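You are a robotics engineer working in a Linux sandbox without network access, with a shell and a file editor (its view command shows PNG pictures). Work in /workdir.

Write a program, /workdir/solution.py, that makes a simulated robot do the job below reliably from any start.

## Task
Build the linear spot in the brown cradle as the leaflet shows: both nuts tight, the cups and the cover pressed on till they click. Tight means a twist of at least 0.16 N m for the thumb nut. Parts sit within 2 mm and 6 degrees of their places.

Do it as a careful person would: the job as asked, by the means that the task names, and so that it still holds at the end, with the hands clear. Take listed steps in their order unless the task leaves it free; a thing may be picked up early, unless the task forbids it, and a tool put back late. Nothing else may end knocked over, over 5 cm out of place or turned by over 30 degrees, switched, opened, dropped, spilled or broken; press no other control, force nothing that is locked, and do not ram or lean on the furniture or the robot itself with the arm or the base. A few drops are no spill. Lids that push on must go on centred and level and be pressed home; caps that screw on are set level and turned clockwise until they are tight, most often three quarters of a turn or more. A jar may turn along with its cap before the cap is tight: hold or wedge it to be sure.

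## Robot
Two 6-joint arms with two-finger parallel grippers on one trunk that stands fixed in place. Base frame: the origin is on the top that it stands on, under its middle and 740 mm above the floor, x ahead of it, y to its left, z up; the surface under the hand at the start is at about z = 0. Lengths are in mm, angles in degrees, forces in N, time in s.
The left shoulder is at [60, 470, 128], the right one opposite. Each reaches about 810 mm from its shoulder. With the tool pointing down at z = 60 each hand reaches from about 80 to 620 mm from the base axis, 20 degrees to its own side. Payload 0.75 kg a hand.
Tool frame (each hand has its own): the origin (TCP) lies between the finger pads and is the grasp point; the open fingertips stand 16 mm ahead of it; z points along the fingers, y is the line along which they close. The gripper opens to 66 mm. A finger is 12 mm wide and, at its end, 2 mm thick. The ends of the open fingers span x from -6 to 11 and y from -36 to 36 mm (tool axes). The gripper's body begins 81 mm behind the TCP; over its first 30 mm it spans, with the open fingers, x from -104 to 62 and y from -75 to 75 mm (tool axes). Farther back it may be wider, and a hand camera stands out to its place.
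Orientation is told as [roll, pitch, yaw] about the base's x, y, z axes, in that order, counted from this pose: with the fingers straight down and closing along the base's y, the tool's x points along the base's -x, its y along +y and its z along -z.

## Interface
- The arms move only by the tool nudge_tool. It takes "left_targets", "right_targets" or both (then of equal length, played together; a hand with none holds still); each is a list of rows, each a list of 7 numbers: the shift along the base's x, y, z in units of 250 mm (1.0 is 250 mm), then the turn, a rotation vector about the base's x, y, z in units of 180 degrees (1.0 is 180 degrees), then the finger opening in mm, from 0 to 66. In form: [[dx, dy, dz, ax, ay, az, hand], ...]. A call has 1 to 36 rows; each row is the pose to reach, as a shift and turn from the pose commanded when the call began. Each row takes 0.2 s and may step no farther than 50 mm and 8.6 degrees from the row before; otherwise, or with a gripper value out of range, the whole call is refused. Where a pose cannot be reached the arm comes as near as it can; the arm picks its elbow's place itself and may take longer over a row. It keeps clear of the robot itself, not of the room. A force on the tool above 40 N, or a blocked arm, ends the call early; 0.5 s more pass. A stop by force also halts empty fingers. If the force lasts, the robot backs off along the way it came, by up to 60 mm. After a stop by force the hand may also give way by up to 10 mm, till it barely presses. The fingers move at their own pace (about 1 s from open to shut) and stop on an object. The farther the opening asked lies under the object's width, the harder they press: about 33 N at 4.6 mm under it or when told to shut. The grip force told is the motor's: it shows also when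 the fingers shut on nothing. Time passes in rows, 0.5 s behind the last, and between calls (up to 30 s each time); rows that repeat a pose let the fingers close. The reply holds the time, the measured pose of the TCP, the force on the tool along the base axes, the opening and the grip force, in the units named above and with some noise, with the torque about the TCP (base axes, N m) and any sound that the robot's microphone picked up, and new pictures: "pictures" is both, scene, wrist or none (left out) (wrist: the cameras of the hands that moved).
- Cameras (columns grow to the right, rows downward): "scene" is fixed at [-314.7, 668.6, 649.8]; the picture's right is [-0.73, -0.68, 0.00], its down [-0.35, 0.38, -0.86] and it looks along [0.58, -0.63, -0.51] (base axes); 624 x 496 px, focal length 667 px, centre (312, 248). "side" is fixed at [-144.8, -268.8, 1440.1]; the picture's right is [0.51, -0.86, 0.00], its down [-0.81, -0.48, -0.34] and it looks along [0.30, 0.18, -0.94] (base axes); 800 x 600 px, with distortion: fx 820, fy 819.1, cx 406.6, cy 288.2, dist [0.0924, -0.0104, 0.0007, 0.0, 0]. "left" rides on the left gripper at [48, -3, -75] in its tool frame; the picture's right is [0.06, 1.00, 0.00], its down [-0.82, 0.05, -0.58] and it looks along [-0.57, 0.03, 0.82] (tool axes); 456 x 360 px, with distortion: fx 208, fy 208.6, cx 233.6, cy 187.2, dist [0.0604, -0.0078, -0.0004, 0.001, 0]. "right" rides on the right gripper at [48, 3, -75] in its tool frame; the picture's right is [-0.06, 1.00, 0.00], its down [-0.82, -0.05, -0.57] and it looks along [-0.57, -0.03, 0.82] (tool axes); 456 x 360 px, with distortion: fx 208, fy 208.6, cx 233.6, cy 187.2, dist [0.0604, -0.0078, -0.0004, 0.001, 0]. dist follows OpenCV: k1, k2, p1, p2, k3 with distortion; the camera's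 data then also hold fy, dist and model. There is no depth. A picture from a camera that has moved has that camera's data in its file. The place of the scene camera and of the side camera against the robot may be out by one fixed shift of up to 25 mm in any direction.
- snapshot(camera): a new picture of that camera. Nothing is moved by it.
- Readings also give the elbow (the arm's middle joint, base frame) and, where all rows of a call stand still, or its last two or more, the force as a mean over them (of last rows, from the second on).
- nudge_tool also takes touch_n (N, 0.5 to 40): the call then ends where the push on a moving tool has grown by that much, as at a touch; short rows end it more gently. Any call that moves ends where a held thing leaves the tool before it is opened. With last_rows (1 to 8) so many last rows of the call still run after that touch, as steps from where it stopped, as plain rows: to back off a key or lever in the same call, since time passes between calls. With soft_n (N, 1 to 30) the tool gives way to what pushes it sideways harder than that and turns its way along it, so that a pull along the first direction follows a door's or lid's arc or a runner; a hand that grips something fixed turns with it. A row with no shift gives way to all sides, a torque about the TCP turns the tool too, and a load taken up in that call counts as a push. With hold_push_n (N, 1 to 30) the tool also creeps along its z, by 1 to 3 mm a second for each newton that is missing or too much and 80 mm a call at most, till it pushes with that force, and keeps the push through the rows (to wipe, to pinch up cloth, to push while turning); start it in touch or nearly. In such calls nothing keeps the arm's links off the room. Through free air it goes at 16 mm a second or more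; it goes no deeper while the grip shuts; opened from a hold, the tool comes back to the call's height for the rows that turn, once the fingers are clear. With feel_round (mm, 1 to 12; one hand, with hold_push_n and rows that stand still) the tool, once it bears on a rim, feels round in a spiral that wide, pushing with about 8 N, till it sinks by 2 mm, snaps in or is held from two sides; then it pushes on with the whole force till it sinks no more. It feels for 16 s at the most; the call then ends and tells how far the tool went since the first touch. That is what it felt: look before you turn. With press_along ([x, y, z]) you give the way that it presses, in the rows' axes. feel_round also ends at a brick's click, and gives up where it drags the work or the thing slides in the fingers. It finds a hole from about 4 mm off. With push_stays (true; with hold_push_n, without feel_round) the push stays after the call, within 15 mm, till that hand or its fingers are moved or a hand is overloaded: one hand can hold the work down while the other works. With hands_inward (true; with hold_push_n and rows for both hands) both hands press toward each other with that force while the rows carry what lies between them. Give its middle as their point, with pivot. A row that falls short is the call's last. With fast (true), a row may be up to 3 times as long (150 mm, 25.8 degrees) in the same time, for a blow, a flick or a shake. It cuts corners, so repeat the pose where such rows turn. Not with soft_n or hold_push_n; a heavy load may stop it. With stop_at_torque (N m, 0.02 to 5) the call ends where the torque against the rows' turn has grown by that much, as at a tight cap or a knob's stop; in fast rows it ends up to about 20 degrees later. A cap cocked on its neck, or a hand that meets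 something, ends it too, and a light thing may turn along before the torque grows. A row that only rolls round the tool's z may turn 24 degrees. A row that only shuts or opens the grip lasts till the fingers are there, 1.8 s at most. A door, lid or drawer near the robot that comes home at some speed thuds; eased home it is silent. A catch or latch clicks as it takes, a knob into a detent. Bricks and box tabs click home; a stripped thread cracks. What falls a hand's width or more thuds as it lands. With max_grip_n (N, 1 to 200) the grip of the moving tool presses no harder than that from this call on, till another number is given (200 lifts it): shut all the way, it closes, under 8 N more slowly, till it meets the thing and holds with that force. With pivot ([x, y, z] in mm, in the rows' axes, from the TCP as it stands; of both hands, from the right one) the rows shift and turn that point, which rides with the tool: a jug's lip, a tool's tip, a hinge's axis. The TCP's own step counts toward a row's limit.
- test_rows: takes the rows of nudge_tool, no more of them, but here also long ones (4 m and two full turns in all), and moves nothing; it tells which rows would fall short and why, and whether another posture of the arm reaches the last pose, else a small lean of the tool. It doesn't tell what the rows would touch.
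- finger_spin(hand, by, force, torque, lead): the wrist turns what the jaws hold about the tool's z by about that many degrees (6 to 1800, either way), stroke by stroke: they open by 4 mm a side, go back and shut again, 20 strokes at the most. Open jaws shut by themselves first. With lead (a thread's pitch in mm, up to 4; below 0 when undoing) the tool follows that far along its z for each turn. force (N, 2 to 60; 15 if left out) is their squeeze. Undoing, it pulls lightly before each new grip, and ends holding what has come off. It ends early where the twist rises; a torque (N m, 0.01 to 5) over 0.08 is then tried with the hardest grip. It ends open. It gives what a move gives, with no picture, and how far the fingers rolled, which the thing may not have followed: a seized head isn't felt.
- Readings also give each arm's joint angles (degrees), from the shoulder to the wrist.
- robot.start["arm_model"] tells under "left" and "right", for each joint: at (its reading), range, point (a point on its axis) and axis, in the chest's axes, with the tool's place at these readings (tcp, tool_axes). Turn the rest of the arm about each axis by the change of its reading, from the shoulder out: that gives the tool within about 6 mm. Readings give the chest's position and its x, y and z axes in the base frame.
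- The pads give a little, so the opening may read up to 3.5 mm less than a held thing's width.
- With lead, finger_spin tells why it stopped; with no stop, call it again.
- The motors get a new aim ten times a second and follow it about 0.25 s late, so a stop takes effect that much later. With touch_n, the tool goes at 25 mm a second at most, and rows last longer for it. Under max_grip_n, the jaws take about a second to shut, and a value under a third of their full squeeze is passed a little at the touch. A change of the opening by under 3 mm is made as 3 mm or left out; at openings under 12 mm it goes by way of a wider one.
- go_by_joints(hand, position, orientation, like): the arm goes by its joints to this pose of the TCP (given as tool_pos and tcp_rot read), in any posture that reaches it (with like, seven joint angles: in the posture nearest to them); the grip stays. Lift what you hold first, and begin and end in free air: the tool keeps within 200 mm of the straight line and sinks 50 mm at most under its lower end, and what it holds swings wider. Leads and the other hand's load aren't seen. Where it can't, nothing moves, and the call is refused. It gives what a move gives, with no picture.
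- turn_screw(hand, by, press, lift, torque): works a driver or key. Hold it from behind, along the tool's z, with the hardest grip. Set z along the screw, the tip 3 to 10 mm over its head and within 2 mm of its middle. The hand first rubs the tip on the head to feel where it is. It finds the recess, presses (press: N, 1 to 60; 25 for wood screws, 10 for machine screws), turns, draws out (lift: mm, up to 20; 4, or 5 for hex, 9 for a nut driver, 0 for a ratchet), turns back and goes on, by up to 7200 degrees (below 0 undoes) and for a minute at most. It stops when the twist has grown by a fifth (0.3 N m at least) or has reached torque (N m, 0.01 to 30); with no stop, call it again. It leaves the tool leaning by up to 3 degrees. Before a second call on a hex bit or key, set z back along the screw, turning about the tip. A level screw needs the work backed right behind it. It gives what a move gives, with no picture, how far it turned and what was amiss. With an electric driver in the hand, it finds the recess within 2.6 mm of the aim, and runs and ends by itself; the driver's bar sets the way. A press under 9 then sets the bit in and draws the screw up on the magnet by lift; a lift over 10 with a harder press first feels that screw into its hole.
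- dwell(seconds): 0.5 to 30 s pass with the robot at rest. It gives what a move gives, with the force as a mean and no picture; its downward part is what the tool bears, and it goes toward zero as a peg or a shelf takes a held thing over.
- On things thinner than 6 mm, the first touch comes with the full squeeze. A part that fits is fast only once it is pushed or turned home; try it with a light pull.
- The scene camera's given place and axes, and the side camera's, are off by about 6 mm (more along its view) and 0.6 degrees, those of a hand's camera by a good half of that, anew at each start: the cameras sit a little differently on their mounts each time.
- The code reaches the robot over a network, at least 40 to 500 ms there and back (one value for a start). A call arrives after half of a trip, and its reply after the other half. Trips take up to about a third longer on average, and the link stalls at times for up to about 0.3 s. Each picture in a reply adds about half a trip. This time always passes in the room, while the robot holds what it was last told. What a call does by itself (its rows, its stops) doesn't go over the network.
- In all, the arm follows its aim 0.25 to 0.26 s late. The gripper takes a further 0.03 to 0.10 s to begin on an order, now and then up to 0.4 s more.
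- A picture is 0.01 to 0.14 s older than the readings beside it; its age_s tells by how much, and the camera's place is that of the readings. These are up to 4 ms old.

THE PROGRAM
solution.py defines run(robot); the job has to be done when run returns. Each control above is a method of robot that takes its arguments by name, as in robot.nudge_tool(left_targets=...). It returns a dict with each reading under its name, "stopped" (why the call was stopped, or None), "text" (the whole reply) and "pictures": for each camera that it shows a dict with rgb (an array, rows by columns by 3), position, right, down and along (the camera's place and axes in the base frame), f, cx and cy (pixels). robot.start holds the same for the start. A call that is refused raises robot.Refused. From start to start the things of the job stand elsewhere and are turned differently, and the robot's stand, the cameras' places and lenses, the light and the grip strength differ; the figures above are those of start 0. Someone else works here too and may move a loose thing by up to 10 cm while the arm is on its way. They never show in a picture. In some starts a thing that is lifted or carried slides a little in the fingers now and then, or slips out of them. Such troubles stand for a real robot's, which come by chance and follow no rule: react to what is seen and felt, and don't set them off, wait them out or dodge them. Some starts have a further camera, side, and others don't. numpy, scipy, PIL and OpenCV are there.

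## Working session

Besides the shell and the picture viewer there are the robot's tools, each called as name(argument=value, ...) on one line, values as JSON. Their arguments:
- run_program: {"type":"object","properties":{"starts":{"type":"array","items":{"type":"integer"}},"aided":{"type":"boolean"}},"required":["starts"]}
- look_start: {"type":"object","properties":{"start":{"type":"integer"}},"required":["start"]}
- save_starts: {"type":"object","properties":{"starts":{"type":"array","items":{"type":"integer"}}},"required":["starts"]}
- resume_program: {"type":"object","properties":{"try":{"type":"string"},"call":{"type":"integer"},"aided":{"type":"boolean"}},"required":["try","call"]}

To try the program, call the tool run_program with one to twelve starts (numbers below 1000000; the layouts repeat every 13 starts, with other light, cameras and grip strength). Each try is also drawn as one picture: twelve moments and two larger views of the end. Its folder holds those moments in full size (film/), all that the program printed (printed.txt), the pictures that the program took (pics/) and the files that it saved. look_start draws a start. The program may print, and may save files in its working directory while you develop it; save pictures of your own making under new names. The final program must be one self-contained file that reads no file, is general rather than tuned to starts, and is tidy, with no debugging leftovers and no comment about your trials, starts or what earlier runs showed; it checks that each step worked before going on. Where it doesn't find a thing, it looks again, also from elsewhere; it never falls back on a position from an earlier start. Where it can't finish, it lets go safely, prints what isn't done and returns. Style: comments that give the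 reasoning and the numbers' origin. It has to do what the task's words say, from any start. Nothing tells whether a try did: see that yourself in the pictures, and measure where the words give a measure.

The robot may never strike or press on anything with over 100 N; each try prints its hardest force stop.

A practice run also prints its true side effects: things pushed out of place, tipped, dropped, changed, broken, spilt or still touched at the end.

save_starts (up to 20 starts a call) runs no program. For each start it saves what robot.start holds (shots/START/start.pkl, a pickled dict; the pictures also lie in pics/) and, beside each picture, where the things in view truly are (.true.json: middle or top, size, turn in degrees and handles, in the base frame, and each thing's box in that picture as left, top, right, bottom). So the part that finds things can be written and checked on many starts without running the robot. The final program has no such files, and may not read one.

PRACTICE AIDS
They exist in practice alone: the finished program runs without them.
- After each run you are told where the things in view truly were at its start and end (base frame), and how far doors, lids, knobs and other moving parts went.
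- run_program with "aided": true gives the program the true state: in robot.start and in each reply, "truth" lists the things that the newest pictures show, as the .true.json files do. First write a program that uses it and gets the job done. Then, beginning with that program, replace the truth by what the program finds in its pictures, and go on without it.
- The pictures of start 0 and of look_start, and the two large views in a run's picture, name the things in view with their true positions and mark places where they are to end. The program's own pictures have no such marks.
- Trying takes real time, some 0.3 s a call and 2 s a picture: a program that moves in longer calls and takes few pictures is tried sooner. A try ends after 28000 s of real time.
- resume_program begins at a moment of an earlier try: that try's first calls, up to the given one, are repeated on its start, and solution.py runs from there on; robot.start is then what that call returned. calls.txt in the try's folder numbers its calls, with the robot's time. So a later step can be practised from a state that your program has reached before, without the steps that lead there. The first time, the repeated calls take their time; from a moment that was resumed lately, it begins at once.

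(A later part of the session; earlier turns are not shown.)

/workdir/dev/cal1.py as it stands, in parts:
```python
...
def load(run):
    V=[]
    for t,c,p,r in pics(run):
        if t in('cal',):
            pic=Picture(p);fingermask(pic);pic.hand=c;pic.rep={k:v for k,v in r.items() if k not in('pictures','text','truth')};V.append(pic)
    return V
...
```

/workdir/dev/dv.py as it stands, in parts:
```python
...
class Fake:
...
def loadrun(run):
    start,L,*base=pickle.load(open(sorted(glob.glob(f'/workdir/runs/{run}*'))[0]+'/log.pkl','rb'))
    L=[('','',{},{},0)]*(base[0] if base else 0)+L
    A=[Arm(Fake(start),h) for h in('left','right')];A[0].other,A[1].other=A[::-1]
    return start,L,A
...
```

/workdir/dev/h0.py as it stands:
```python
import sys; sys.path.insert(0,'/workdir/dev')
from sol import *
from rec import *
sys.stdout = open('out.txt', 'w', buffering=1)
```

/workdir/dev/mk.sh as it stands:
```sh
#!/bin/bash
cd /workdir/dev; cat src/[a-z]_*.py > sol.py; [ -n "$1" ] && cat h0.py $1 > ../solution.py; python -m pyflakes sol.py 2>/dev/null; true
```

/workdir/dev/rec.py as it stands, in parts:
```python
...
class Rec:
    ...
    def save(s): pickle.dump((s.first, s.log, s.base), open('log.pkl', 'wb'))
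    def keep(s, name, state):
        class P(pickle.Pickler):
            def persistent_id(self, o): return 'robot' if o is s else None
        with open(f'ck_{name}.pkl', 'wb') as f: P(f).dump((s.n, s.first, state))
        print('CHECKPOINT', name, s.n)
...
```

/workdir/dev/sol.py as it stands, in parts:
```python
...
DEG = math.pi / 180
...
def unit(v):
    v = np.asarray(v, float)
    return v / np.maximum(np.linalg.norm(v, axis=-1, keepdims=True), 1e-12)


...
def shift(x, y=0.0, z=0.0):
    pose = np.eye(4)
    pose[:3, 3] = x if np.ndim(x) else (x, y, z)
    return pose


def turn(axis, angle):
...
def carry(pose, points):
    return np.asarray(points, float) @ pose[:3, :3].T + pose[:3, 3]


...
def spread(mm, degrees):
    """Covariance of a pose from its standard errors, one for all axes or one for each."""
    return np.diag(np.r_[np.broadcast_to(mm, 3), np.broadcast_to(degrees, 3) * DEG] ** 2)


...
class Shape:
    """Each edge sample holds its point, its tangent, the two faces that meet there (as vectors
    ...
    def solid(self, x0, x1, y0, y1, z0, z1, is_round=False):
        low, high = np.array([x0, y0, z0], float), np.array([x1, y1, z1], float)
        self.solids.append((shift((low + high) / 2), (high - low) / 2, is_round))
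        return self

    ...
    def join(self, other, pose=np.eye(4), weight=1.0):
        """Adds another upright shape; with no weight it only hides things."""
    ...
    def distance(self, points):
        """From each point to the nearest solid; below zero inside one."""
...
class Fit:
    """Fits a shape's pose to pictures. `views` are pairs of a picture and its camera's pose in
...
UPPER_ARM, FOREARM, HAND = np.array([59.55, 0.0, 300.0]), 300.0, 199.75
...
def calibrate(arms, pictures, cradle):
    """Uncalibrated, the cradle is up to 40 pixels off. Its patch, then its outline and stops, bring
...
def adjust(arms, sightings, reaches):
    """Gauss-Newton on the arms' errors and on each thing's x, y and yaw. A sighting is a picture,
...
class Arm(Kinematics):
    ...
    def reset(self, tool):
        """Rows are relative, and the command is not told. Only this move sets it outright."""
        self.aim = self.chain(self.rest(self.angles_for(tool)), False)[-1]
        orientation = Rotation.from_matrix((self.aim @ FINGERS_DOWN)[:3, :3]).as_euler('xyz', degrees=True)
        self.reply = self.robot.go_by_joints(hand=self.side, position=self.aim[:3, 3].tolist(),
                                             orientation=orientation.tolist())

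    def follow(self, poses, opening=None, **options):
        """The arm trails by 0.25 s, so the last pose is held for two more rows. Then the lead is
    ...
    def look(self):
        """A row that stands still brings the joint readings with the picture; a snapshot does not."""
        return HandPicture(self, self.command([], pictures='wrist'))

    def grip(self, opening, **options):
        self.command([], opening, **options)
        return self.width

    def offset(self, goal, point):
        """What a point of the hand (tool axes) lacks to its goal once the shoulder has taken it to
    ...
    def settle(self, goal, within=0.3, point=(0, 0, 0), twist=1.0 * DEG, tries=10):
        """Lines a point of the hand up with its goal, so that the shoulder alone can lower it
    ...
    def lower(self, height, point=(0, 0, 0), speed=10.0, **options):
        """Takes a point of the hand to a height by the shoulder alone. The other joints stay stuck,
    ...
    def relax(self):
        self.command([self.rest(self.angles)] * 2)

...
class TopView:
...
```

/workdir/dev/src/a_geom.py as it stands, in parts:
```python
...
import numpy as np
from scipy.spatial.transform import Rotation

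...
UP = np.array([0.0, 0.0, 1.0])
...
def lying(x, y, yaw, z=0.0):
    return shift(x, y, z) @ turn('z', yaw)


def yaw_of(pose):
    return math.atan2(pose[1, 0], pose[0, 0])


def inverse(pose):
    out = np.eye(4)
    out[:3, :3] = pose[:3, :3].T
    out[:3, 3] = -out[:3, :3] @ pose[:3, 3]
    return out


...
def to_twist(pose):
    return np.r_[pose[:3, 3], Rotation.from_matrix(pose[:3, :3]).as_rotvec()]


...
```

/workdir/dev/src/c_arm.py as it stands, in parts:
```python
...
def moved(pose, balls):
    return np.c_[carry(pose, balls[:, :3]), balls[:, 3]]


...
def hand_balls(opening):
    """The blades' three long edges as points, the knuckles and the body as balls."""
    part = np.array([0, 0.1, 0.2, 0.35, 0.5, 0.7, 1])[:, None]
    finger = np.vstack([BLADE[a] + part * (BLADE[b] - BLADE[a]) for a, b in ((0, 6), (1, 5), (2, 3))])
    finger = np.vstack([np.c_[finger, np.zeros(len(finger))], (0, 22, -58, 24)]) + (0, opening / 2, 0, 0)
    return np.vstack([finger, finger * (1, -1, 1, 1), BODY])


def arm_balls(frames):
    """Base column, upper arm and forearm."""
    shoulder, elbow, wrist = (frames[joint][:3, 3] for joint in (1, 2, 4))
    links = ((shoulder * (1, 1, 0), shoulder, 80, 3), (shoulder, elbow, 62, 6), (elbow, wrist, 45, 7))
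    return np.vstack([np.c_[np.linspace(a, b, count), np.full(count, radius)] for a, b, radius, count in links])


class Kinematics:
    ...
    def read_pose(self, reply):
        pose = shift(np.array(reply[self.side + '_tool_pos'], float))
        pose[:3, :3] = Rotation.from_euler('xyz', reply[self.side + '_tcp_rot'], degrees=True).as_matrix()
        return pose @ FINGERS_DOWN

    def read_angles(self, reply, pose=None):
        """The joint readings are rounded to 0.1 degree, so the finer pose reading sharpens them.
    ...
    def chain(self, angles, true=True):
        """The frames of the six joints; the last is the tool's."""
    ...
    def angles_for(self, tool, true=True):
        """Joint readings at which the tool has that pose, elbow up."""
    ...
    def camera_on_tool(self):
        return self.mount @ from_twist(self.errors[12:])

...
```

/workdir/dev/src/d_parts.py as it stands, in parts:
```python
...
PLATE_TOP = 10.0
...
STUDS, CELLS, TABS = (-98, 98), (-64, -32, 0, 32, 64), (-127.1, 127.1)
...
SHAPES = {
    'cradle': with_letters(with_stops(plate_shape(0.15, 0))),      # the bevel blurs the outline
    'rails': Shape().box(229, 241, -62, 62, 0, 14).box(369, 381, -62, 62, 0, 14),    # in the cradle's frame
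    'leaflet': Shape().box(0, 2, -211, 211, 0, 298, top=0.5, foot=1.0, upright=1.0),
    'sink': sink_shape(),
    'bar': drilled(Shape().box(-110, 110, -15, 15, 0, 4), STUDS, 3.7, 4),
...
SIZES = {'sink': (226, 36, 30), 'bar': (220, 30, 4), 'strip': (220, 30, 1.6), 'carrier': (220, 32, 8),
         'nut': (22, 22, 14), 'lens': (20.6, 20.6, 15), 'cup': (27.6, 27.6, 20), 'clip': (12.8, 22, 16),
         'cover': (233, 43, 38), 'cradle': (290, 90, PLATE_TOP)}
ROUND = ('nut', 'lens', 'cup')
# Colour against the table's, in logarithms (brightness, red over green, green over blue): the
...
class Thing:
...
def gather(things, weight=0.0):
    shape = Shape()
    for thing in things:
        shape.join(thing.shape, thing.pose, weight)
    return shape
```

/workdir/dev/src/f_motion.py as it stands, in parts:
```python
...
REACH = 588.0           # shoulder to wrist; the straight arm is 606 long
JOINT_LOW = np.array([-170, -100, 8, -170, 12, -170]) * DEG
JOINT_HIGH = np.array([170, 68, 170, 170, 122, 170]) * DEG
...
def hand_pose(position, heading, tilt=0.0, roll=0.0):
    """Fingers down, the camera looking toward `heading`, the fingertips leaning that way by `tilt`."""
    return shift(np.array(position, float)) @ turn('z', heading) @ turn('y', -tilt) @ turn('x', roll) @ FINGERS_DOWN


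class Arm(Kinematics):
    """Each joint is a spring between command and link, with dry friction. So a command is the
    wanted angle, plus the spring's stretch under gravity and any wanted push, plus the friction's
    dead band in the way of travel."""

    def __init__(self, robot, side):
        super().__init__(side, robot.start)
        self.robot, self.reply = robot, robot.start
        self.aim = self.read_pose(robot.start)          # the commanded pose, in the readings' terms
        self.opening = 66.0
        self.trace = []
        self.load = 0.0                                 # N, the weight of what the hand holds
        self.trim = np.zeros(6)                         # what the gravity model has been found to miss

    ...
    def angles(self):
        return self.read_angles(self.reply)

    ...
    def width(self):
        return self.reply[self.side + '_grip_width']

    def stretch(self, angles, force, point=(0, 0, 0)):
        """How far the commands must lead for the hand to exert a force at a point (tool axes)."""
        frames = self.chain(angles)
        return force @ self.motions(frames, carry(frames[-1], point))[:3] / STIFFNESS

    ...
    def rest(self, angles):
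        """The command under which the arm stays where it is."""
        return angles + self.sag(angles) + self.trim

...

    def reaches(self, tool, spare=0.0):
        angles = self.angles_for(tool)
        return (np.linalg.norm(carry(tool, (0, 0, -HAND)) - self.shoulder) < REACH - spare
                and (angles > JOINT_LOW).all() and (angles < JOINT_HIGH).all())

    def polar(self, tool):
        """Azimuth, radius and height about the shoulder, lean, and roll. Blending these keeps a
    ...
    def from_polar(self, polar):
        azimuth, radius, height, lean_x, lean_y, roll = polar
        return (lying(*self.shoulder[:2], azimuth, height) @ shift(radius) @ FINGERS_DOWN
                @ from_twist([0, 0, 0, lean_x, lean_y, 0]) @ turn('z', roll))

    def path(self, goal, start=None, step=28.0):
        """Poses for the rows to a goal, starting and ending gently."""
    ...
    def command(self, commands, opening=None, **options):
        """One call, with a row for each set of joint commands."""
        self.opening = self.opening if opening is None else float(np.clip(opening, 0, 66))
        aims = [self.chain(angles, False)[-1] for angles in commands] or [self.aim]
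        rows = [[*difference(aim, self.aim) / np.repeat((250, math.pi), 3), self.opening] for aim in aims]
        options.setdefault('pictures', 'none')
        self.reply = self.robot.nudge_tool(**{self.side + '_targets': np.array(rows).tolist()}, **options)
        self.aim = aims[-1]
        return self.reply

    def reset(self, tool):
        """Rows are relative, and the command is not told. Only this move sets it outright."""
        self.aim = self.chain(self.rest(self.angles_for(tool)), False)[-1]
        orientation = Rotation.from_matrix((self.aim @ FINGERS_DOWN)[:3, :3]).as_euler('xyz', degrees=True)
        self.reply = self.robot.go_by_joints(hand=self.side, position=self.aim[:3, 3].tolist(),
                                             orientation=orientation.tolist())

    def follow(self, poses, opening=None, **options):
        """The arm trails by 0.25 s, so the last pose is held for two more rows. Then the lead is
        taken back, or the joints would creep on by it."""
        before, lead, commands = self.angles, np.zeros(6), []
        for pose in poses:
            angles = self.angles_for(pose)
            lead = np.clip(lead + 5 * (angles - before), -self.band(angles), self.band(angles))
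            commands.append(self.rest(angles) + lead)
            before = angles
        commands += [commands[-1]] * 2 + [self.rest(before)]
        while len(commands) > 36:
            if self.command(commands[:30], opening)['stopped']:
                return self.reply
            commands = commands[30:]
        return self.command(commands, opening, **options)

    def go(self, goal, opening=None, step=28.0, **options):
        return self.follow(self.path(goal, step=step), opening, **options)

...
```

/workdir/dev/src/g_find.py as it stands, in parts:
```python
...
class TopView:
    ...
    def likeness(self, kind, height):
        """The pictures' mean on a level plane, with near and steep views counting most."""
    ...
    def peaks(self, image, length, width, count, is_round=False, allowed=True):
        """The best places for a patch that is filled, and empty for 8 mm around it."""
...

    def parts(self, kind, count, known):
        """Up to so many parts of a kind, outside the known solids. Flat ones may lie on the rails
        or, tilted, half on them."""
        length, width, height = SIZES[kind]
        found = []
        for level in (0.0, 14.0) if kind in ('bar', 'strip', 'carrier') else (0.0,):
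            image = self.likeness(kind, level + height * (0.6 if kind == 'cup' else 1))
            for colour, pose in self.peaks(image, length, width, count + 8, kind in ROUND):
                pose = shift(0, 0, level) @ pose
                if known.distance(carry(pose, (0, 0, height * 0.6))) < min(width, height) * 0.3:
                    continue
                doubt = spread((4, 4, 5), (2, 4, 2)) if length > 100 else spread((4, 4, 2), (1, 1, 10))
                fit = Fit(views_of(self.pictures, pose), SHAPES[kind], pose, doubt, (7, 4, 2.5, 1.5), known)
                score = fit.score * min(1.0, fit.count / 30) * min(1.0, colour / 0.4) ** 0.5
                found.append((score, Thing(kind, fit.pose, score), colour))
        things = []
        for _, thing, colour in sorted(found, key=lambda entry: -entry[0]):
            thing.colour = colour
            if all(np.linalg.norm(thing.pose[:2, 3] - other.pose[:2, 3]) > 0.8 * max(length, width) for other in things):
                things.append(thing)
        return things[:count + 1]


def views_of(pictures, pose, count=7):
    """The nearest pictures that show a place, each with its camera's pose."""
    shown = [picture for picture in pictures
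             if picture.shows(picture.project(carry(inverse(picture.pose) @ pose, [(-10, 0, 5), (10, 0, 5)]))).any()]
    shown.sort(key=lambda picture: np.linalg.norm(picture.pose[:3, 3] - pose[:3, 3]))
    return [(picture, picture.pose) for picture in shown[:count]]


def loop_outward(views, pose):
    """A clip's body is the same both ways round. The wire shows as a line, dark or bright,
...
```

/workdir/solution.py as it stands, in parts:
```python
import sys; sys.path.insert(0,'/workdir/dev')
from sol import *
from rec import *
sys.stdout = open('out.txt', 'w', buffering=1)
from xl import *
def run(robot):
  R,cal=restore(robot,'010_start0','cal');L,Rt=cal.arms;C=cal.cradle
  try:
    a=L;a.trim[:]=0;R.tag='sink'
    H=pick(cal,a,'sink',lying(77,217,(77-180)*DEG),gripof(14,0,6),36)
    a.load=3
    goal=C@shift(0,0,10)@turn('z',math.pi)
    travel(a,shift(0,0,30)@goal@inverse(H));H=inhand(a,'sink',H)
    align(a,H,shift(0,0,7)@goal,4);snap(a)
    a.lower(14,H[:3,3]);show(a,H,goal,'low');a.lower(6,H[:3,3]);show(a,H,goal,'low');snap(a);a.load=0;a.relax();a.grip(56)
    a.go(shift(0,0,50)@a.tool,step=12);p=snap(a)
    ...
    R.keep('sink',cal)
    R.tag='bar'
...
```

```bash
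cd /workdir/dev; python - <<'E'
p='src/f_motion.py';s=open(p).read()
s=s.replace('''class Arm(Kinematics):''','''class Trouble(Exception):
    """A step did not work as planned."""


class Link:
    """The robot and its newest reply, which holds the readings of both arms."""

    def __init__(self, robot):
        self.robot, self.reply = robot, robot.start

    def call(self, name, **arguments):
        self.reply = getattr(self.robot, name)(**arguments)
        return self.reply


class Arm(Kinematics):''')
s=s.replace('''    def __init__(self, robot, side):
        super().__init__(side, robot.start)
        self.robot, self.reply = robot, robot.start
        self.aim = self.read_pose(robot.start)          # the commanded pose, in the readings' terms
''','''    def __init__(self, link, side):
        super().__init__(side, link.reply)
        self.link = link
        self.aim = self.read_pose(link.reply)           # the commanded pose, in the readings' terms
        self.lost = True                                # is that pose only an estimate?
''')
s=s.replace("self.read_angles(self.reply)","self.read_angles(self.link.reply)").replace("return self.reply[self.side + '_grip_width']","return self.link.reply[self.side + '_grip_width']")
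s=s.replace('''        self.reply = self.robot.nudge_tool(**{self.side + '_targets': np.array(rows).tolist()}, **options)
        self.aim = aims[-1]
        return self.reply
''','''        reply = self.link.call('nudge_tool', **{self.side + '_targets': np.array(rows).tolist()}, **options)
        self.aim = aims[-1]
        short = [name for name in reply if 'out of reach' in name]
        if reply['stopped'] or short:
            self.lose_aim()
            raise Trouble(reply['stopped'] or short[0])
        return reply

    def lose_aim(self):
        self.aim, self.lost = self.chain(self.rest(self.angles), False)[-1], True
''')
s=s.replace('''        self.reply = self.robot.go_by_joints(hand=self.side, position=self.aim[:3, 3].tolist(),
                                             orientation=orientation.tolist())
''','''        self.link.call('go_by_joints', hand=self.side, position=self.aim[:3, 3].tolist(), orientation=orientation.tolist())
        self.lost = False
''')
s=s.replace('''            if self.command(commands[:30], opening)['stopped']:
                return self.reply
''','''            self.command(commands[:30], opening)
''')
s=s.replace('''    def reaches(self, tool, spare=0.0):
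        angles = self.angles_for(tool)
        return (np.linalg.norm(carry(tool, (0, 0, -HAND)) - self.shoulder) < REACH - spare
                and (angles > JOINT_LOW).all() and (angles < JOINT_HIGH).all())
''','''    def strain(self, tool, spare=0.0):
        """0 for an easy posture, more toward a straight arm or a joint's end, infinite beyond."""
        length = np.linalg.norm(carry(tool, (0, 0, -HAND)) - self.shoulder)
        if length > REACH - spare:
            return math.inf
        angles = self.angles_for(tool)
        room = np.minimum(angles - JOINT_LOW, JOINT_HIGH - angles) / DEG
        if room.min() < spare:
            return math.inf
        return (max(0.0, length - 540) / 25) ** 2 + (np.maximum(0, 1 - room / (15, 15, 15, 120, 12, 90)) ** 2).sum() * 3

    def raised(self, tool, height):
        """The pose lifted to at least that height, and drawn in as far as the reach demands."""
        tool = shift(0, 0, max(0.0, height - tool[2, 3])) @ tool
        wrist = carry(tool, (0, 0, -HAND)) - self.shoulder
        excess = math.hypot(*wrist[:2]) - math.sqrt((REACH - 1) ** 2 - wrist[2] ** 2)
        return shift(-unit(wrist * (1, 1, 0)) * max(0.0, excess)) @ tool
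''')
open(p,'w').write(s)

p='src/g_find.py';s=open(p).read()
a=s.index("    def parts(self");b=s.index("def views_of")
s=s[:a]+'''    def parts(self, kind, count, known):
        """Up to so many parts of a kind, outside the known solids. Flat ones may lie on the rails
        or, tilted, half on them."""
        length, width, height = SIZES[kind]
        found = []
        for level in (0.0, 14.0) if kind in FLAT else (0.0,):
            image = self.likeness(kind, level + height * (0.6 if kind == 'cup' else 1))
            for colour, pose in self.peaks(image, length, width, count + 8, kind in ROUND):
                if known.distance(carry(pose, (0, 0, level + height * 0.6))) > min(width, height) * 0.3:
                    thing = self.fitted(kind, shift(0, 0, level) @ pose, known)
                    found.append((thing.score * min(1.0, colour / 0.4) ** 0.5, thing))
        things = []
        for merit, thing in sorted(found, key=lambda entry: -entry[0]):
            if length > 100 and merit > 0.3 and not things:
                # Colour says little about the place along a long part.
                thing = max((self.fitted(kind, thing.pose @ shift(x), known) for x in range(-24, 25, 8)),
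                            key=lambda other: other.score)
            apart = all(np.linalg.norm(thing.pose[:2, 3] - other.pose[:2, 3]) > 0.8 * width for other in things)
            if apart and len(things) < count and merit > 0.3 and thing.score > 0.62:
                things.append(thing)
        return things

    def fitted(self, kind, guess, known):
        views = views_of(self.pictures, guess)
        doubt = spread((4, 4, 5), (2, 4, 2)) if SIZES[kind][0] > 100 else spread((4, 4, 2), (1, 1, 10))
        fit = Fit(views, SHAPES[kind], guess, doubt, (7, 4, 2.5, 1.5), known)
        pose = loop_outward(views, fit.pose) if kind == 'clip' else fit.pose
        return Thing(kind, pose, fit.score * min(1.0, fit.count / 30))


'''+s[b:]
open(p,'w').write(s)
p='src/d_parts.py';s=open(p).read()
s=s.replace("ROUND = ('nut', 'lens', 'cup')","ROUND, FLAT = ('nut', 'lens', 'cup'), ('bar', 'strip', 'carrier')")
open(p,'w').write(s)
p='dv.py';s=open(p).read()
s=s.replace("Arm(Fake(start),h)","Arm(Link(Fake(start)),h)")
open(p,'w').write(s)
E
cat > src/h_plan.py <<'E'


# --------------------------------------------------------------------------------------
# Planning: what stands in the way, and how to reach, see and carry things past it.
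# --------------------------------------------------------------------------------------
TIP = np.array([2.5, 0.0, 17.0])        # the middle of the fingers' ends, in the tool's axes
APPROACH = 30.0                         # the straight way down to a grasp, clear of a small part
# The mast, and each arm's foot plate and column, as the pictures show them.
ROBOT = Shape().solid(-55, 55, -55, 55, 0, 900, True)
for _y in (-470, 470):
    ROBOT.solid(-40, 160, _y - 100, _y + 100, 0, 22, True).solid(-20, 140, _y - 80, _y + 80, 0, 200, True)
# The height of the fingertips over a part's underside. They stay above what it is set on.
GRIP_HEIGHTS = {'sink': 14, 'bar': 0.8, 'strip': 0.0, 'carrier': 2, 'nut': 2.5, 'lens': 7.8, 'cup': 7, 'clip': 5, 'cover': 20}


def outline_balls(kind):
    """Points on a part's hull, for its way past other things."""
    length, width, height = SIZES[kind]
    ends = {'sink': (-135, 135), 'clip': (-6.4, 33)}.get(kind, (-length / 2, length / 2))
    along = np.linspace(*ends, 2 + int(length / 25))
    return np.array([(x, y, z, 0) for x in along for y in (-width / 2, width / 2) for z in (0, height)])


def turns_of(kind):
    """The turns that leave a part as it is."""
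    return [turn('z', angle * DEG) for angle in range(0, 360, 15 if kind in ROUND else 360 if kind == 'clip' else 180)]


def grasps_of(thing):
    """Tool poses in the part's frame, each with a cost. The pads stay upright; the tool leans
    only along them. Its tip's edge is level at 5 degrees. A nut has to be on the roll axis."""
    kind, height = thing.kind, GRIP_HEIGHTS[thing.kind]
    if kind == 'nut':
        return [(0.0, hand_pose((0, 0, height + TIP[2]), 0.0))]
    if kind in ('bar', 'strip') and thing.pose[2, 3] > 5:
        height = -2.0
    offsets = (0, -15, 15, -30, 30) if SIZES[kind][0] > 100 else (0,)
    return [(abs(tilt - 5) / 12 + (offset / (12 if kind in ('sink', 'bar') else 20)) ** 2,
             shift(offset, 0, height + 0.07 * abs(tilt - 5)) @ hand_pose((0, 0, 0), heading, tilt * DEG) @ shift(-TIP))
            for tilt in (-19, -11, -3, 5, 13, 21, 29) for offset in offsets
            for heading in ((0.0, math.pi) if kind == 'clip' else (0.0,))]


class Transfer:
    """One arm's way to take a part from one pose to another without letting go."""

    def __init__(self, cost, arm, grasp, source, goal, gap):
        self.cost, self.arm, self.grasp, self.source, self.goal, self.gap = cost, arm, grasp, source, goal, gap


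class Room:
    def __init__(self, arms):
        self.arms = arms
        self.fixed, self.built, self.loose = [], [], []

    def things(self, without=None):
        return [thing for thing in self.fixed + self.built + self.loose if thing is not without]

    def solids(self, without=None):
        shape = gather(self.things(without)).join(ROBOT, weight=0)
        for cradle in self.fixed[:1]:
            shape.join(Shape().solid(-145, 145, -40, 50, 0, PLATE_TOP), cradle.pose, 0)
        return shape

    @staticmethod
    def clearance(solids, poses, balls, others=None):
        """For each tool pose, the least gap from its balls to the solids and to the other balls."""
        poses = np.array(poses)
        centres = np.einsum('nij,mj->nmi', poses[:, :3, :3], balls[:, :3]) + poses[:, None, :3, 3]
        gaps = solids.distance(centres)
        for *centre, radius in () if others is None else others:
            gaps = np.minimum(gaps, np.linalg.norm(centres - centre, axis=2) - radius - 15)
        return (gaps - balls[:, 3]).min(1)

    @staticmethod
    def balls_of(arm):
        frames = arm.chain(arm.angles)
        balls = hand_balls(arm.opening) if arm.held is None else np.vstack([hand_balls(arm.width), arm.held_balls()])
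        return np.vstack([moved(frames[-1], balls), arm_balls(frames)[3:]])

    def best_turns(self, arm, thing, pose, gaps, rise):
        """For each grasp, the cheapest of the part's equal turns at a pose: cost, pose, finger gap."""
        grasps, solids = grasps_of(thing), self.solids(thing)
        options = [(index, pose @ spin) for index in range(len(grasps)) for spin in turns_of(thing.kind)]
        strains = [max(arm.strain(shift(0, 0, z) @ at @ grasps[index][1], 2) for z in (0, rise)) for index, at in options]
        options = [(strain, *option) for strain, option in zip(strains, options) if strain < math.inf]
        best = [(math.inf, None, 0)] * len(grasps)
        for gap in gaps if options else ():
            tools = [at @ grasps[index][1] for _, index, at in options]
            balls = hand_balls(SIZES[thing.kind][1] + 2 * gap)
            fingers = self.clearance(solids, tools, balls[balls[:, 3] == 0])
            body = self.clearance(solids, tools, balls[balls[:, 3] > 0])
            for (strain, index, at), finger, bulk in zip(options, fingers, body):
                cost = strain + (gaps[0] - gap) / 3 + max(0, 7 - finger) ** 2 / 10 + max(0, 25 - bulk) ** 2 / 50
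                if finger > -1.0 and bulk > 6 and cost < best[index][0]:
                    best[index] = (cost, at, gap)
        return best

    def transfers(self, things, goals, rise):
        """The cheapest direct transfer, or None, for each part (rows) and goal (columns)."""
        table = [[None] * len(goals) for _ in things]
        for arm in self.arms:
            places = [self.best_turns(arm, things[0], goal, (3.0,), rise) for goal in goals]
            for row, thing in zip(table, things):
                picks = self.best_turns(arm, thing, thing.pose, (9.0, 6.0, 3.5), APPROACH)
                for column, place in enumerate(places):
                    for (extra, grasp), (pick_cost, source, gap), (cost, goal, _) in zip(grasps_of(thing), picks, place):
                        cost = extra + pick_cost + 1.5 * cost
                        if cost < (row[column].cost if row[column] else math.inf):
                            row[column] = Transfer(cost, arm, grasp, source, goal, gap)
        return table

    def route(self, arm, goal, opening):
        """Poses from where the hand is to a goal: up, across and down. The way is as low as the
        things allow, so that what slips out does not fall far."""
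        balls = hand_balls(max(opening, arm.width))
        if arm.held is not None:
            balls = np.vstack([hand_balls(arm.width), arm.held_balls()])
        solids, others, start = self.solids(arm.held), self.balls_of(arm.other), arm.tool
        ends = self.clearance(solids, [start, goal], balls, others)
        depth = start[2, 3] - moved(start, balls)[:, 2].min()
        best = (-math.inf, None)
        for height in (28, 48, 70, 95, 125, 160, 200):
            up, over = arm.raised(start, height + depth), arm.raised(goal, height + depth)
            middle = (arm.polar(up) + arm.polar(over)) / 2
            for radius in (None, 400, 300):
                stops = [up, over] if radius is None else [up, arm.from_polar(np.r_[middle[0], radius, middle[2:]]), over]
                across = [pose for a, b in zip(stops, stops[1:]) for pose in arm.path(b, a, 12)]
                legs = (arm.path(up, start, 12), across, arm.path(goal, over, 12))
                if any(arm.strain(pose, -3) == math.inf for leg in legs for pose in leg[::2]):
                    continue
                needed = (min(10, ends[0] - 2), min(10, ends.max()), min(10, ends[1] - 2))
                margin = min(self.clearance(solids, leg, balls, others).min() - need for leg, need in zip(legs, needed))
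                if margin > best[0]:
                    stops = [start, *stops, goal]
                    best = (margin, [pose for a, b in zip(stops, stops[1:]) if np.abs(a - b).max() > 0.01
                                     for pose in arm.path(b, a)])
                if margin >= 0:
                    return best[1]
        if best[0] < -6:
            raise Trouble('no free way for the %s arm' % arm.side)
        return best[1]

    def viewpoint(self, arm, target, ways, distance, others=None, seed=0):
        """A tool pose from which the camera sees a point, clear of its own fingers and the other
        hand, as nearly as can be from one of the given directions and at the given distance."""
        others = self.balls_of(arm.other) if others is None else others
        random, options = np.random.default_rng(seed), []
        for _ in range(2500):
            way = unit(ways[random.integers(len(ways))])
            toward = unit(way + random.normal(0, 0.25, 3))
            away = distance * random.uniform(0.9, 1.5)
            tilt, swing = random.uniform(-15, 45) * DEG, random.uniform(-math.pi, math.pi)
            tool = hand_pose((0, 0, 0), swing, tilt)
            camera = tool @ arm.camera_on_tool()
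            x, y, z = -toward @ camera[:3, :3]
            # The part of the picture above the fingers, with a margin for the target's size.
            if z > 0 and abs(x / z) < 0.6 and -0.6 < y / z < -0.28:
                tool[:3, 3] = target + toward * away - camera[:3, 3]
                sight = target + toward * np.linspace(25, away, 12)[:, None]
                hidden = (np.linalg.norm(sight[:, None] - others[:, :3], axis=2) < others[:, 3] + 6).any()
                cost = arm.strain(tool, 3) / 3 + 12 * (1 - way @ toward) + 4 * (away / distance - 1) + abs(x / z)
                if tool[2, 3] > 62 and cost < math.inf and not hidden:
                    options.append((cost, tool))
        options.sort(key=lambda option: option[0])
        gaps = self.clearance(self.solids(), [tool for _, tool in options], hand_balls(66), others) if options else ()
        return next((tool for (_, tool), gap in zip(options, gaps) if gap > 14), None)
E
python - <<'E'
p='/workdir/dev/src/f_motion.py';s=open(p).read()
s=s.replace("        self.load = 0.0  ","        self.held = self.hold = None                    # the part in the fingers, and its pose in the tool\n        self.load = 0.0  ")
s=s.replace("    def stretch(self","    def held_balls(self):\n        return moved(self.hold, outline_balls(self.held.kind))\n\n    def stretch(self")
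open(p,'w').write(s)
E
cat > t.py <<'E'
from dv import *
import time
SEAT={'sink':(10,[0],14),'bar':(40,[0],30),'strip':(44,[0],26),'carrier':(45.6,[0],25),'nut':(53.6,STUDS,18),'lens':(47.6,CELLS,16),'cup':(53.6,CELLS,16),'clip':(24,TABS,24),'cover':(37,[0],42)}
for s in range(12):
    start,L,arms=loadrun(f'010_start{s}');E,inv=pickle.load(open(f'inv{s}.pkl','rb'));room=Room(arms)
    th=[Thing(k,P) for k,P in inv];room.fixed=th[:3];room.loose=th[3:];C=th[0].pose;line=str(s);t=time.time()
    for k,(z,xs,rise) in SEAT.items():
        things=[x for x in room.loose if x.kind==k];goals=[C@shift(x,0,z)@turn('z',math.pi*(x<0)) for x in xs]
        tb=room.transfers(things,goals,rise);cost=np.array([[x.cost if x else 99 for x in r] for r in tb])
        from scipy.optimize import linear_sum_assignment as lsa
        line+=' '+k[:3]+':'
        for i,j in zip(*lsa(cost)):
            x=tb[i][j];line+=(f'{x.arm.side[0]}{x.cost:.0f}@{math.asin(x.grasp[0,2])/DEG:.0f},' if x else 'X,');room.loose.remove(things[i]);room.built.append(Thing(k,goals[j]))
    print(line,round(time.time()-t),flush=True)
E
OMP_NUM_THREADS=1 python t.py
```

```text
0 sin:l0@5, bar:l6@13, str:l4@5, car:l2@13, nut:l3@0,X, len:l4@-3,r4@-3,l5@-11,l7@21,r4@-3, cup:r0@5,r0@5,r1@13,r0@5,r1@21, cli:r0@-5,r14@29, cov:r0@5, 2
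1 sin:l0@5, bar:l6@5, str:l4@5, car:l1@5, nut:l3@0,X, len:r5@-11,l4@-3,r6@13,r8@29,l4@-3, cup:r2@29,r2@-11,r1@21,r1@13,l0@5, cli:r1@-5,X, cov:r2@29, 2
2 sin:l3@21, bar:l8@29, str:l11@29, car:r1@5, nut:X,r3@0, len:r4@-3,r4@-3,l7@21,r4@-3,r5@-11, cup:r0@5,r0@5,r0@5,r0@5,r1@13, cli:r3@-29, cov:r0@5, 2
3 sin:l0@5, bar:l6@5, str:l4@5, car:l4@29, nut:r4@0,l3@0, len:l4@-3,r8@29,r7@21,r12@13,r6@-11, cup:l2@21,r1@21,r1@13,r2@21,r2@29, cli:r3@-3,l3@5, cov:r2@29, 2
4 sin:l3@29, bar:l8@29, str:l6@29, car:l4@29, nut:r4@0,l4@0, len:r4@-3,l6@-19,r4@-3,r5@-11,r4@-3, cup:r0@5,r0@5,r0@5,r0@5,l1@13, cli:r8@-3,r13@21, cov:r0@5, 2
5 sin:l3@29, bar:l8@29, str:l6@29, car:l3@29, nut:r3@0,X, len:r4@-3,r4@-3,l6@-19,r7@21,r4@-3, cup:r1@13,r0@5,r0@5,r1@-11,r1@5, cli:r0@-5,r12@21, cov:r0@5, 2
6 sin:l3@29, bar:l8@29, str:l6@29, car:l3@29, nut:l4@0,r3@0, len:r4@-3,r4@-3,r4@-3,r5@-11,r7@21, cup:r0@5,r1@13,r0@5,r0@5,r1@5, cli:X,r2@-5, cov:r0@5, 2
7 sin:l0@5, bar:l6@5, str:l4@5, car:l1@5, nut:r4@0,l5@0, len:r5@-11,l4@-3,l4@-3,r6@-19,l5@-11, cup:r1@13,r2@21,r1@5,l0@5,l2@21, cli:r0@-5,X, cov:r2@29, 2
8 sin:l0@5, bar:l5@5, str:l4@5, car:l1@5, nut:r4@0,l3@0, len:r6@-11,r7@-19,l5@-3,l12@13,l4@-3, cup:r1@21,r2@21,r2@29,r1@13,l0@5, cli:X,r0@-5, cov:r2@29, 2
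9 sin:l3@21, bar:l7@5, str:l4@-3, car:l1@5, nut:l3@0,r4@0, len:r8@29,l9@5,r6@-11,r7@-19,r7@21, cup:r1@13,r2@29,l0@5,r1@13,r2@21, cli:X,r0@-5, cov:r2@29, 2
10 sin:l0@5, bar:l6@5, str:l4@5, car:l2@13, nut:r4@0,l3@0, len:r10@29,r5@-11,l6@13,r7@21,r6@-19, cup:r1@5,r1@13,l2@21,l0@5, cli:l0@-5,r2@-5, cov:r2@29, 2
11 sin:l2@13, bar:l6@5, str:l4@5, car:l2@5, nut:X,l3@0, len:r4@-3,l5@-3,l4@-3,r6@-19,r4@-3, cup:r0@5,r0@5,r0@5,l0@5,r1@13, cli:r3@-3,r16@29, cov:r0@5, 2
```

```bash
cd /workdir/dev; cat > src/i_job.py <<'E'


# --------------------------------------------------------------------------------------
# The job.
# --------------------------------------------------------------------------------------
# In the leaflet's order: the places along the cradle, the height of the seated underside, and
# the height of the underside when the part first meets what guides it.
STEPS = {'sink': ((0,), 10.0, 18.0), 'bar': ((0,), 40.0, 64.0), 'strip': ((0,), 44.0, 64.0),
         'carrier': ((0,), 45.6, 64.0), 'nut': (STUDS, 53.6, 64.0), 'lens': (CELLS, 47.6, 53.6),
         'cup': (CELLS, 53.6, 62.6), 'clip': (TABS, 24.0, 39.5), 'cover': ((0,), 37.0, 74.0)}
LOADS = {'sink': 3.0, 'bar': 2.0, 'carrier': 0.4, 'cover': 0.6}         # N, from the arm's sag
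HOVER = 5.0
# Radius about the shoulder, tilt and azimuths whose pictures cover an arm's half of the table.
SURVEY = ((235, 0, (15, -35, -85)), (390, 0, (-75, -35, 5)), (470, 15, (-5, -35, -65)))


def note(*words):
    print(*words)


def gap_of(a, b):
    twist = to_twist(inverse(b) @ a)
    return np.r_[twist[:3], twist[3:] / DEG]


class Job:
    def __init__(self, robot):
        self.link = Link(robot)
        self.arms = [Arm(self.link, side) for side in ('left', 'right')]
        self.arms[0].other, self.arms[1].other = self.arms[::-1]
        self.room = Room(self.arms)

    @property
    def cradle(self):
        return self.room.fixed[0].pose

    # ---- Moving about ----
    @staticmethod
    def parking(arm):
        return arm.from_polar([0, 250, 190, 0, 0, 0])

    def travel(self, arm, goal, opening=None):
        if arm.lost:
            arm.reset(shift(0, 0, 5) @ arm.tool)
        arm.follow(self.room.route(arm, goal, opening or arm.opening), opening)

    def park(self, arm):
        if np.linalg.norm(arm.tool[:3, 3] - self.parking(arm)[:3, 3]) > 20:
            self.travel(arm, self.parking(arm))

    # ---- Looking ----
    def sweep(self, arm):
        """At 200 mm the hand passes over everything, the leaflet included."""
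        pictures = []
        for radius, tilt, azimuths in SURVEY:
            for azimuth in np.array(azimuths) * DEG * arm.sign:
                place = arm.shoulder[:2] + radius * np.array([math.cos(azimuth), math.sin(azimuth)])
                self.travel(arm, hand_pose((*place, 200), azimuth, tilt * DEG), 66)
                pictures.append(arm.look())
        self.park(arm)
        return pictures

    def study_cradle(self, arm, seed):
        """Pictures of the cradle with the wrist bent many ways, which tells its joints' errors apart."""
        random, poses, solids = np.random.default_rng(seed), [], self.room.solids()
        for _ in range(3000):
            tool = hand_pose((0, 0, 0), -arm.sign * random.uniform(-50, 170) * DEG,
                             random.uniform(-10, 35) * DEG, random.uniform(-20, 20) * DEG)
            target = carry(self.cradle, (arm.sign * np.sign(self.cradle[1, 0]) * random.uniform(0, 100), 15, PLATE_TOP))
            tool[:3, 3] = target - carry(tool @ arm.mount, unit((0, -0.35, 1)) * random.uniform(160, 240))
            # Uncalibrated, the hand may be 25 mm off, and the tallest part has 54.
            if (len(poses) < 10 and tool[2, 3] > 95 and arm.strain(tool, 6) < math.inf
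                    and self.room.clearance(solids, [tool], hand_balls(66))[0] > 50):
                poses.append(tool)
        pictures = []
        for tool in sorted(poses, key=lambda pose: arm.polar(pose)[5]):
            self.travel(arm, tool)
            pictures.append(arm.look())
        self.park(arm)
        return pictures

    def survey(self):
        for arm in self.arms:
            arm.reset(self.parking(arm))
        pictures = []
        for arm in self.arms:
            own = self.sweep(arm)
            arm.table_colour = np.median([np.median(picture.rgb[picture.clear], 0) for picture in own], 0)
            pictures += own
        top = TopView(pictures)
        cradle, leaflet = Thing('cradle', top.cradle()), Thing('leaflet', top.leaflet())
        self.room.fixed = [cradle, leaflet]
        for seed, arm in enumerate(self.arms):
            pictures += self.study_cradle(arm, seed)
        score = calibrate(self.arms, pictures, cradle)
        top = TopView(pictures)
        leaflet.pose = Fit(views_of(pictures, leaflet.pose, 20), leaflet.shape, top.leaflet(), spread(5, 2), (7, 4, 2)).pose
        rails = Thing('rails', cradle.pose)
        self.room.fixed.append(rails)
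        # The distinct ones go first and rule out their places for the others.
        for kind in ('strip', 'bar', 'cover', 'carrier', 'sink', 'nut', 'clip', 'cup', 'lens'):
            self.room.loose += top.parts(kind, len(STEPS[kind][0]), self.room.solids())
        sightings = [(picture, cradle, cradle.shape) for picture in pictures]
        for thing in self.room.loose:
            if thing.kind not in ('bar', 'strip', 'sink') and abs(thing.pose[2, 3]) < 6:
                thing.pose = lying(*thing.pose[:2, 3], yaw_of(thing.pose))
                sightings += [(picture, thing, thing.shape) for picture, _ in views_of(pictures, thing.pose)]
        note('calibration', round(score, 2), round(adjust(self.arms, sightings, (4, 2.5, 1.5, 1.5)), 2), cradle.pose[:2, 3],
             [(thing.kind, round(thing.score, 2)) for thing in self.room.loose if thing.score < 0.8], len(self.room.loose))
        rails.pose = cradle.pose
        for thing in self.room.loose:
            thing.pose = Fit(views_of(pictures, thing.pose), thing.shape, thing.pose, spread(2, 1), (3, 1.5, 1.5)).pose

    def steadied(self, picture, near):
        """A camera's pose, corrected by where the picture shows the cradle and what is built on it."""
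        frame = shift(near)
        shape = Shape().join(gather(self.room.fixed[:1] + self.room.built, 1.0), inverse(frame))
        cover = gather(self.room.loose)
        fit = Fit([(picture, picture.pose)], shape, frame, spread(0.4, 0.12), (2.5, 1.5, 1.5), cover)
        note('   steadied', picture.arm.side, gap_of(fit.pose, frame), round(fit.score, 2), round(fit.count))
        return picture, frame @ inverse(fit.pose) @ picture.pose

    # ---- Taking ----
    def take(self, thing, transfer):
        arm, width = transfer.arm, SIZES[thing.kind][1]
        thing.pose = transfer.source
        self.park(arm.other)
        self.travel(arm, shift(0, 0, APPROACH) @ thing.pose @ transfer.grasp, min(66, width + 30))
        self.refit(thing, arm.look(), spread((1.5, 1.5, 0.5), (0.5, 0.5, 2)))
        tool = thing.pose @ transfer.grasp
        arm.grip(width + 2 * transfer.gap)
        arm.go(shift(0, 0, 6) @ tool, step=10)
        self.refit(thing, arm.look(), spread((0.7, 0.7, 0.4), (0.4, 0.4, 1)))
        tool = thing.pose @ transfer.grasp
        arm.settle(tool, 0.6, TIP, 2 * DEG)
        height = carry(tool, TIP)[2]
        arm.lower(height - 1.5 * (height < 1.2), TIP)
        arm.relax()
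        note('  at grasp', gap_of(arm.tool, tool))
        arm.grip(0)
        note('  width', arm.width)
        if abs(arm.width - width + 1.2) > 3.2:
            raise Trouble('the fingers did not close on the ' + thing.kind)
        arm.held, arm.hold, arm.load = thing, inverse(arm.tool) @ thing.pose, LOADS.get(thing.kind, 0.1)
        self.in_hand(arm, spread((0.5, 2, 0.5), (1, 0.5, 2)))
        tool = shift(0, 0, APPROACH) @ arm.tool
        arm.go(tool, step=10)
        note('  lifted', (arm.angles - arm.angles_for(tool)) / DEG)
        self.in_hand(arm, spread(0.7, 1))

    def refit(self, thing, picture, doubt):
        fit = Fit([(picture, picture.pose)], thing.shape, thing.pose, doubt, cover=gather(self.room.things(thing)))
        note('  refit', thing.kind, gap_of(fit.pose, thing.pose), round(fit.score, 2), round(fit.count))
        if fit.score < 0.55:
            raise Trouble('the %s is not where it was' % thing.kind)
        thing.pose = fit.pose

    def in_hand(self, arm, doubt):
        picture = arm.look()
        fit = Fit([(picture, arm.camera_on_tool())], arm.held.shape, arm.hold, doubt, (4, 2, 1.5))
        note('  in hand', gap_of(fit.pose, arm.hold), round(fit.score, 2), round(fit.count), arm.width)
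        arm.hold = fit.pose
        arm.held.pose = picture.tool @ arm.hold

    # ---- Placing ----
    def watch(self, arm, goal, depth):
        """Brings the other camera to where it sees the part from the side and from above."""
        thing, watcher = arm.held, arm.other
        reach = 95 * (SIZES[thing.kind][0] > 100)
        target = carry(goal, (reach * np.sign(goal[1, 0]) * watcher.sign, 0, depth + SIZES[thing.kind][2] / 2))
        across = self.cradle[:3, 1]
        others = np.vstack([self.room.balls_of(arm) + (0, 0, z, 0) for z in (-depth, 0, APPROACH)])
        tool = self.room.viewpoint(watcher, target, (across + UP, -across + UP), 135, others)
        if tool is not None:
            self.travel(watcher, tool, 66)
            note('  watch', watcher.pose_note() if 0 else (tool @ watcher.camera_on_tool())[:3, 3] - target)
        return tool is not None

    def measure(self, arm, goal, doubt, watched):
        """Finds the held part against the assembly, and so how the hand in effect holds it."""
        thing = arm.held
        pictures = [camera.look() for camera in ([arm.other] if watched else []) + [arm]]
        thing.pose = pictures[-1].tool @ arm.hold
        views = [self.steadied(picture, goal[:3, 3]) for picture in pictures]
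        cover = gather(self.room.things(thing))
        for view in views:
            fit = Fit([view], thing.shape, thing.pose, doubt, (5, 3, 1.5), cover)
            note('   alone', gap_of(fit.pose, thing.pose), round(fit.score, 2), round(fit.count))
        fit = Fit(views, thing.shape, thing.pose, doubt, (5, 3, 1.5, 1.5), cover)
        note('  measured', gap_of(fit.pose, thing.pose), round(fit.score, 2), 'off', gap_of(fit.pose, goal))
        thing.pose, arm.hold = fit.pose, inverse(pictures[-1].tool) @ fit.pose

    def line_up(self, arm, goal):
        """Leaves the part hovering so that the shoulder lowers it straight onto its guides."""
        kind = arm.held.kind
        depth = STEPS[kind][2] - STEPS[kind][1]
        meet = shift(0, 0, depth) @ goal
        self.travel(arm, shift(0, 0, HOVER + 12) @ meet @ inverse(arm.hold))
        self.in_hand(arm, spread(1, 1.5))
        arm.go(shift(0, 0, HOVER) @ meet @ inverse(arm.hold), step=6)
        watched = self.watch(arm, goal, depth + HOVER)
        for doubt in (spread((2.5, 1, 1), 1), spread(0.4, 0.4)):
            self.measure(arm, meet, doubt, watched)
            arm.trace = []
            done = arm.settle(meet @ inverse(arm.hold), 0.25, arm.hold[:3, 3], (0.15 if SIZES[kind][0] > 100 else 2) * DEG)
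            note('  settled', done, ''.join(step[0][0] for step in arm.trace), arm.offset(meet @ inverse(arm.hold), arm.hold[:3, 3])[0] / (1, 1, DEG))
        return watched

    def lower_to(self, arm, goal, height, **options):
        arm.lower(goal[2, 3] + height, arm.hold[:3, 3], **options)
        note('  lowered to', height, gap_of(arm.tool @ arm.hold, goal), self.link.reply[arm.side + '_wrist_force'])
        return (arm.tool @ arm.hold)[2, 3] - goal[2, 3]

    def release(self, arm):
        thing = arm.held
        thing.pose, arm.held, arm.load = arm.tool @ arm.hold, None, 0.0
        arm.relax()
        arm.grip(SIZES[thing.kind][1] + 7)
        arm.go(shift(0, 0, APPROACH) @ arm.tool, step=8)

    def inspect(self, arm, thing, goal, watched):
        arm.grip(66)
        thing.pose = goal
        views = [self.steadied(camera.look(), goal[:3, 3]) for camera in ([arm.other] if watched else []) + [arm]]
        fit = Fit(views, thing.shape, goal, spread(1.5, 1.5), (4, 2.5, 1.5), gather(self.room.things(thing)))
        note('  seat', gap_of(fit.pose, goal), round(fit.score, 2), round(fit.count))
        return fit

    def goals(self, kind):
        places, height, _ = STEPS[kind]
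        base = self.cradle
        for thing in self.room.built:
            if thing.kind == 'sink' or (thing.kind == 'carrier' and kind in ('lens', 'cup')):
                base = lying(*thing.pose[:2, 3], yaw_of(thing.pose))
        goals = [base @ shift(x, 0, height) @ turn('z', math.pi * (x < 0)) for x in places]
        taken = [thing.pose[:2, 3] for thing in self.room.built if thing.kind == kind]
        return [goal for goal in goals if all(np.linalg.norm(goal[:2, 3] - place) > 12 for place in taken)]

    def choose(self, kind):
        """Pairs the loose parts with the free places so that few need a second hand."""
        things, goals = [thing for thing in self.room.loose if thing.kind == kind], self.goals(kind)
        table = self.room.transfers(things, goals, STEPS[kind][2] - STEPS[kind][1] + HOVER + 12)
        costs = np.array([[min(transfer.cost, 40) if transfer else 50 for transfer in row] for row in table])
        row, column = min(zip(*linear_sum_assignment(costs)), key=lambda pair: costs[pair])
        return things[row], goals[column], table[row][column]
E
sed -i 's/^from scipy.spatial.transform import Rotation/from scipy.optimize import linear_sum_assignment\nfrom scipy.spatial.transform import Rotation/' src/a_geom.py
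cat > x2.py <<'E'
def run(robot):
  R=Rec(robot);job=Job(R)
  try:
    R.tag='survey';job.survey();R.keep('survey',job)
  finally:R.save()
E
./mk.sh x2.py; python -c "import sol"
```

```text
(no output)
```

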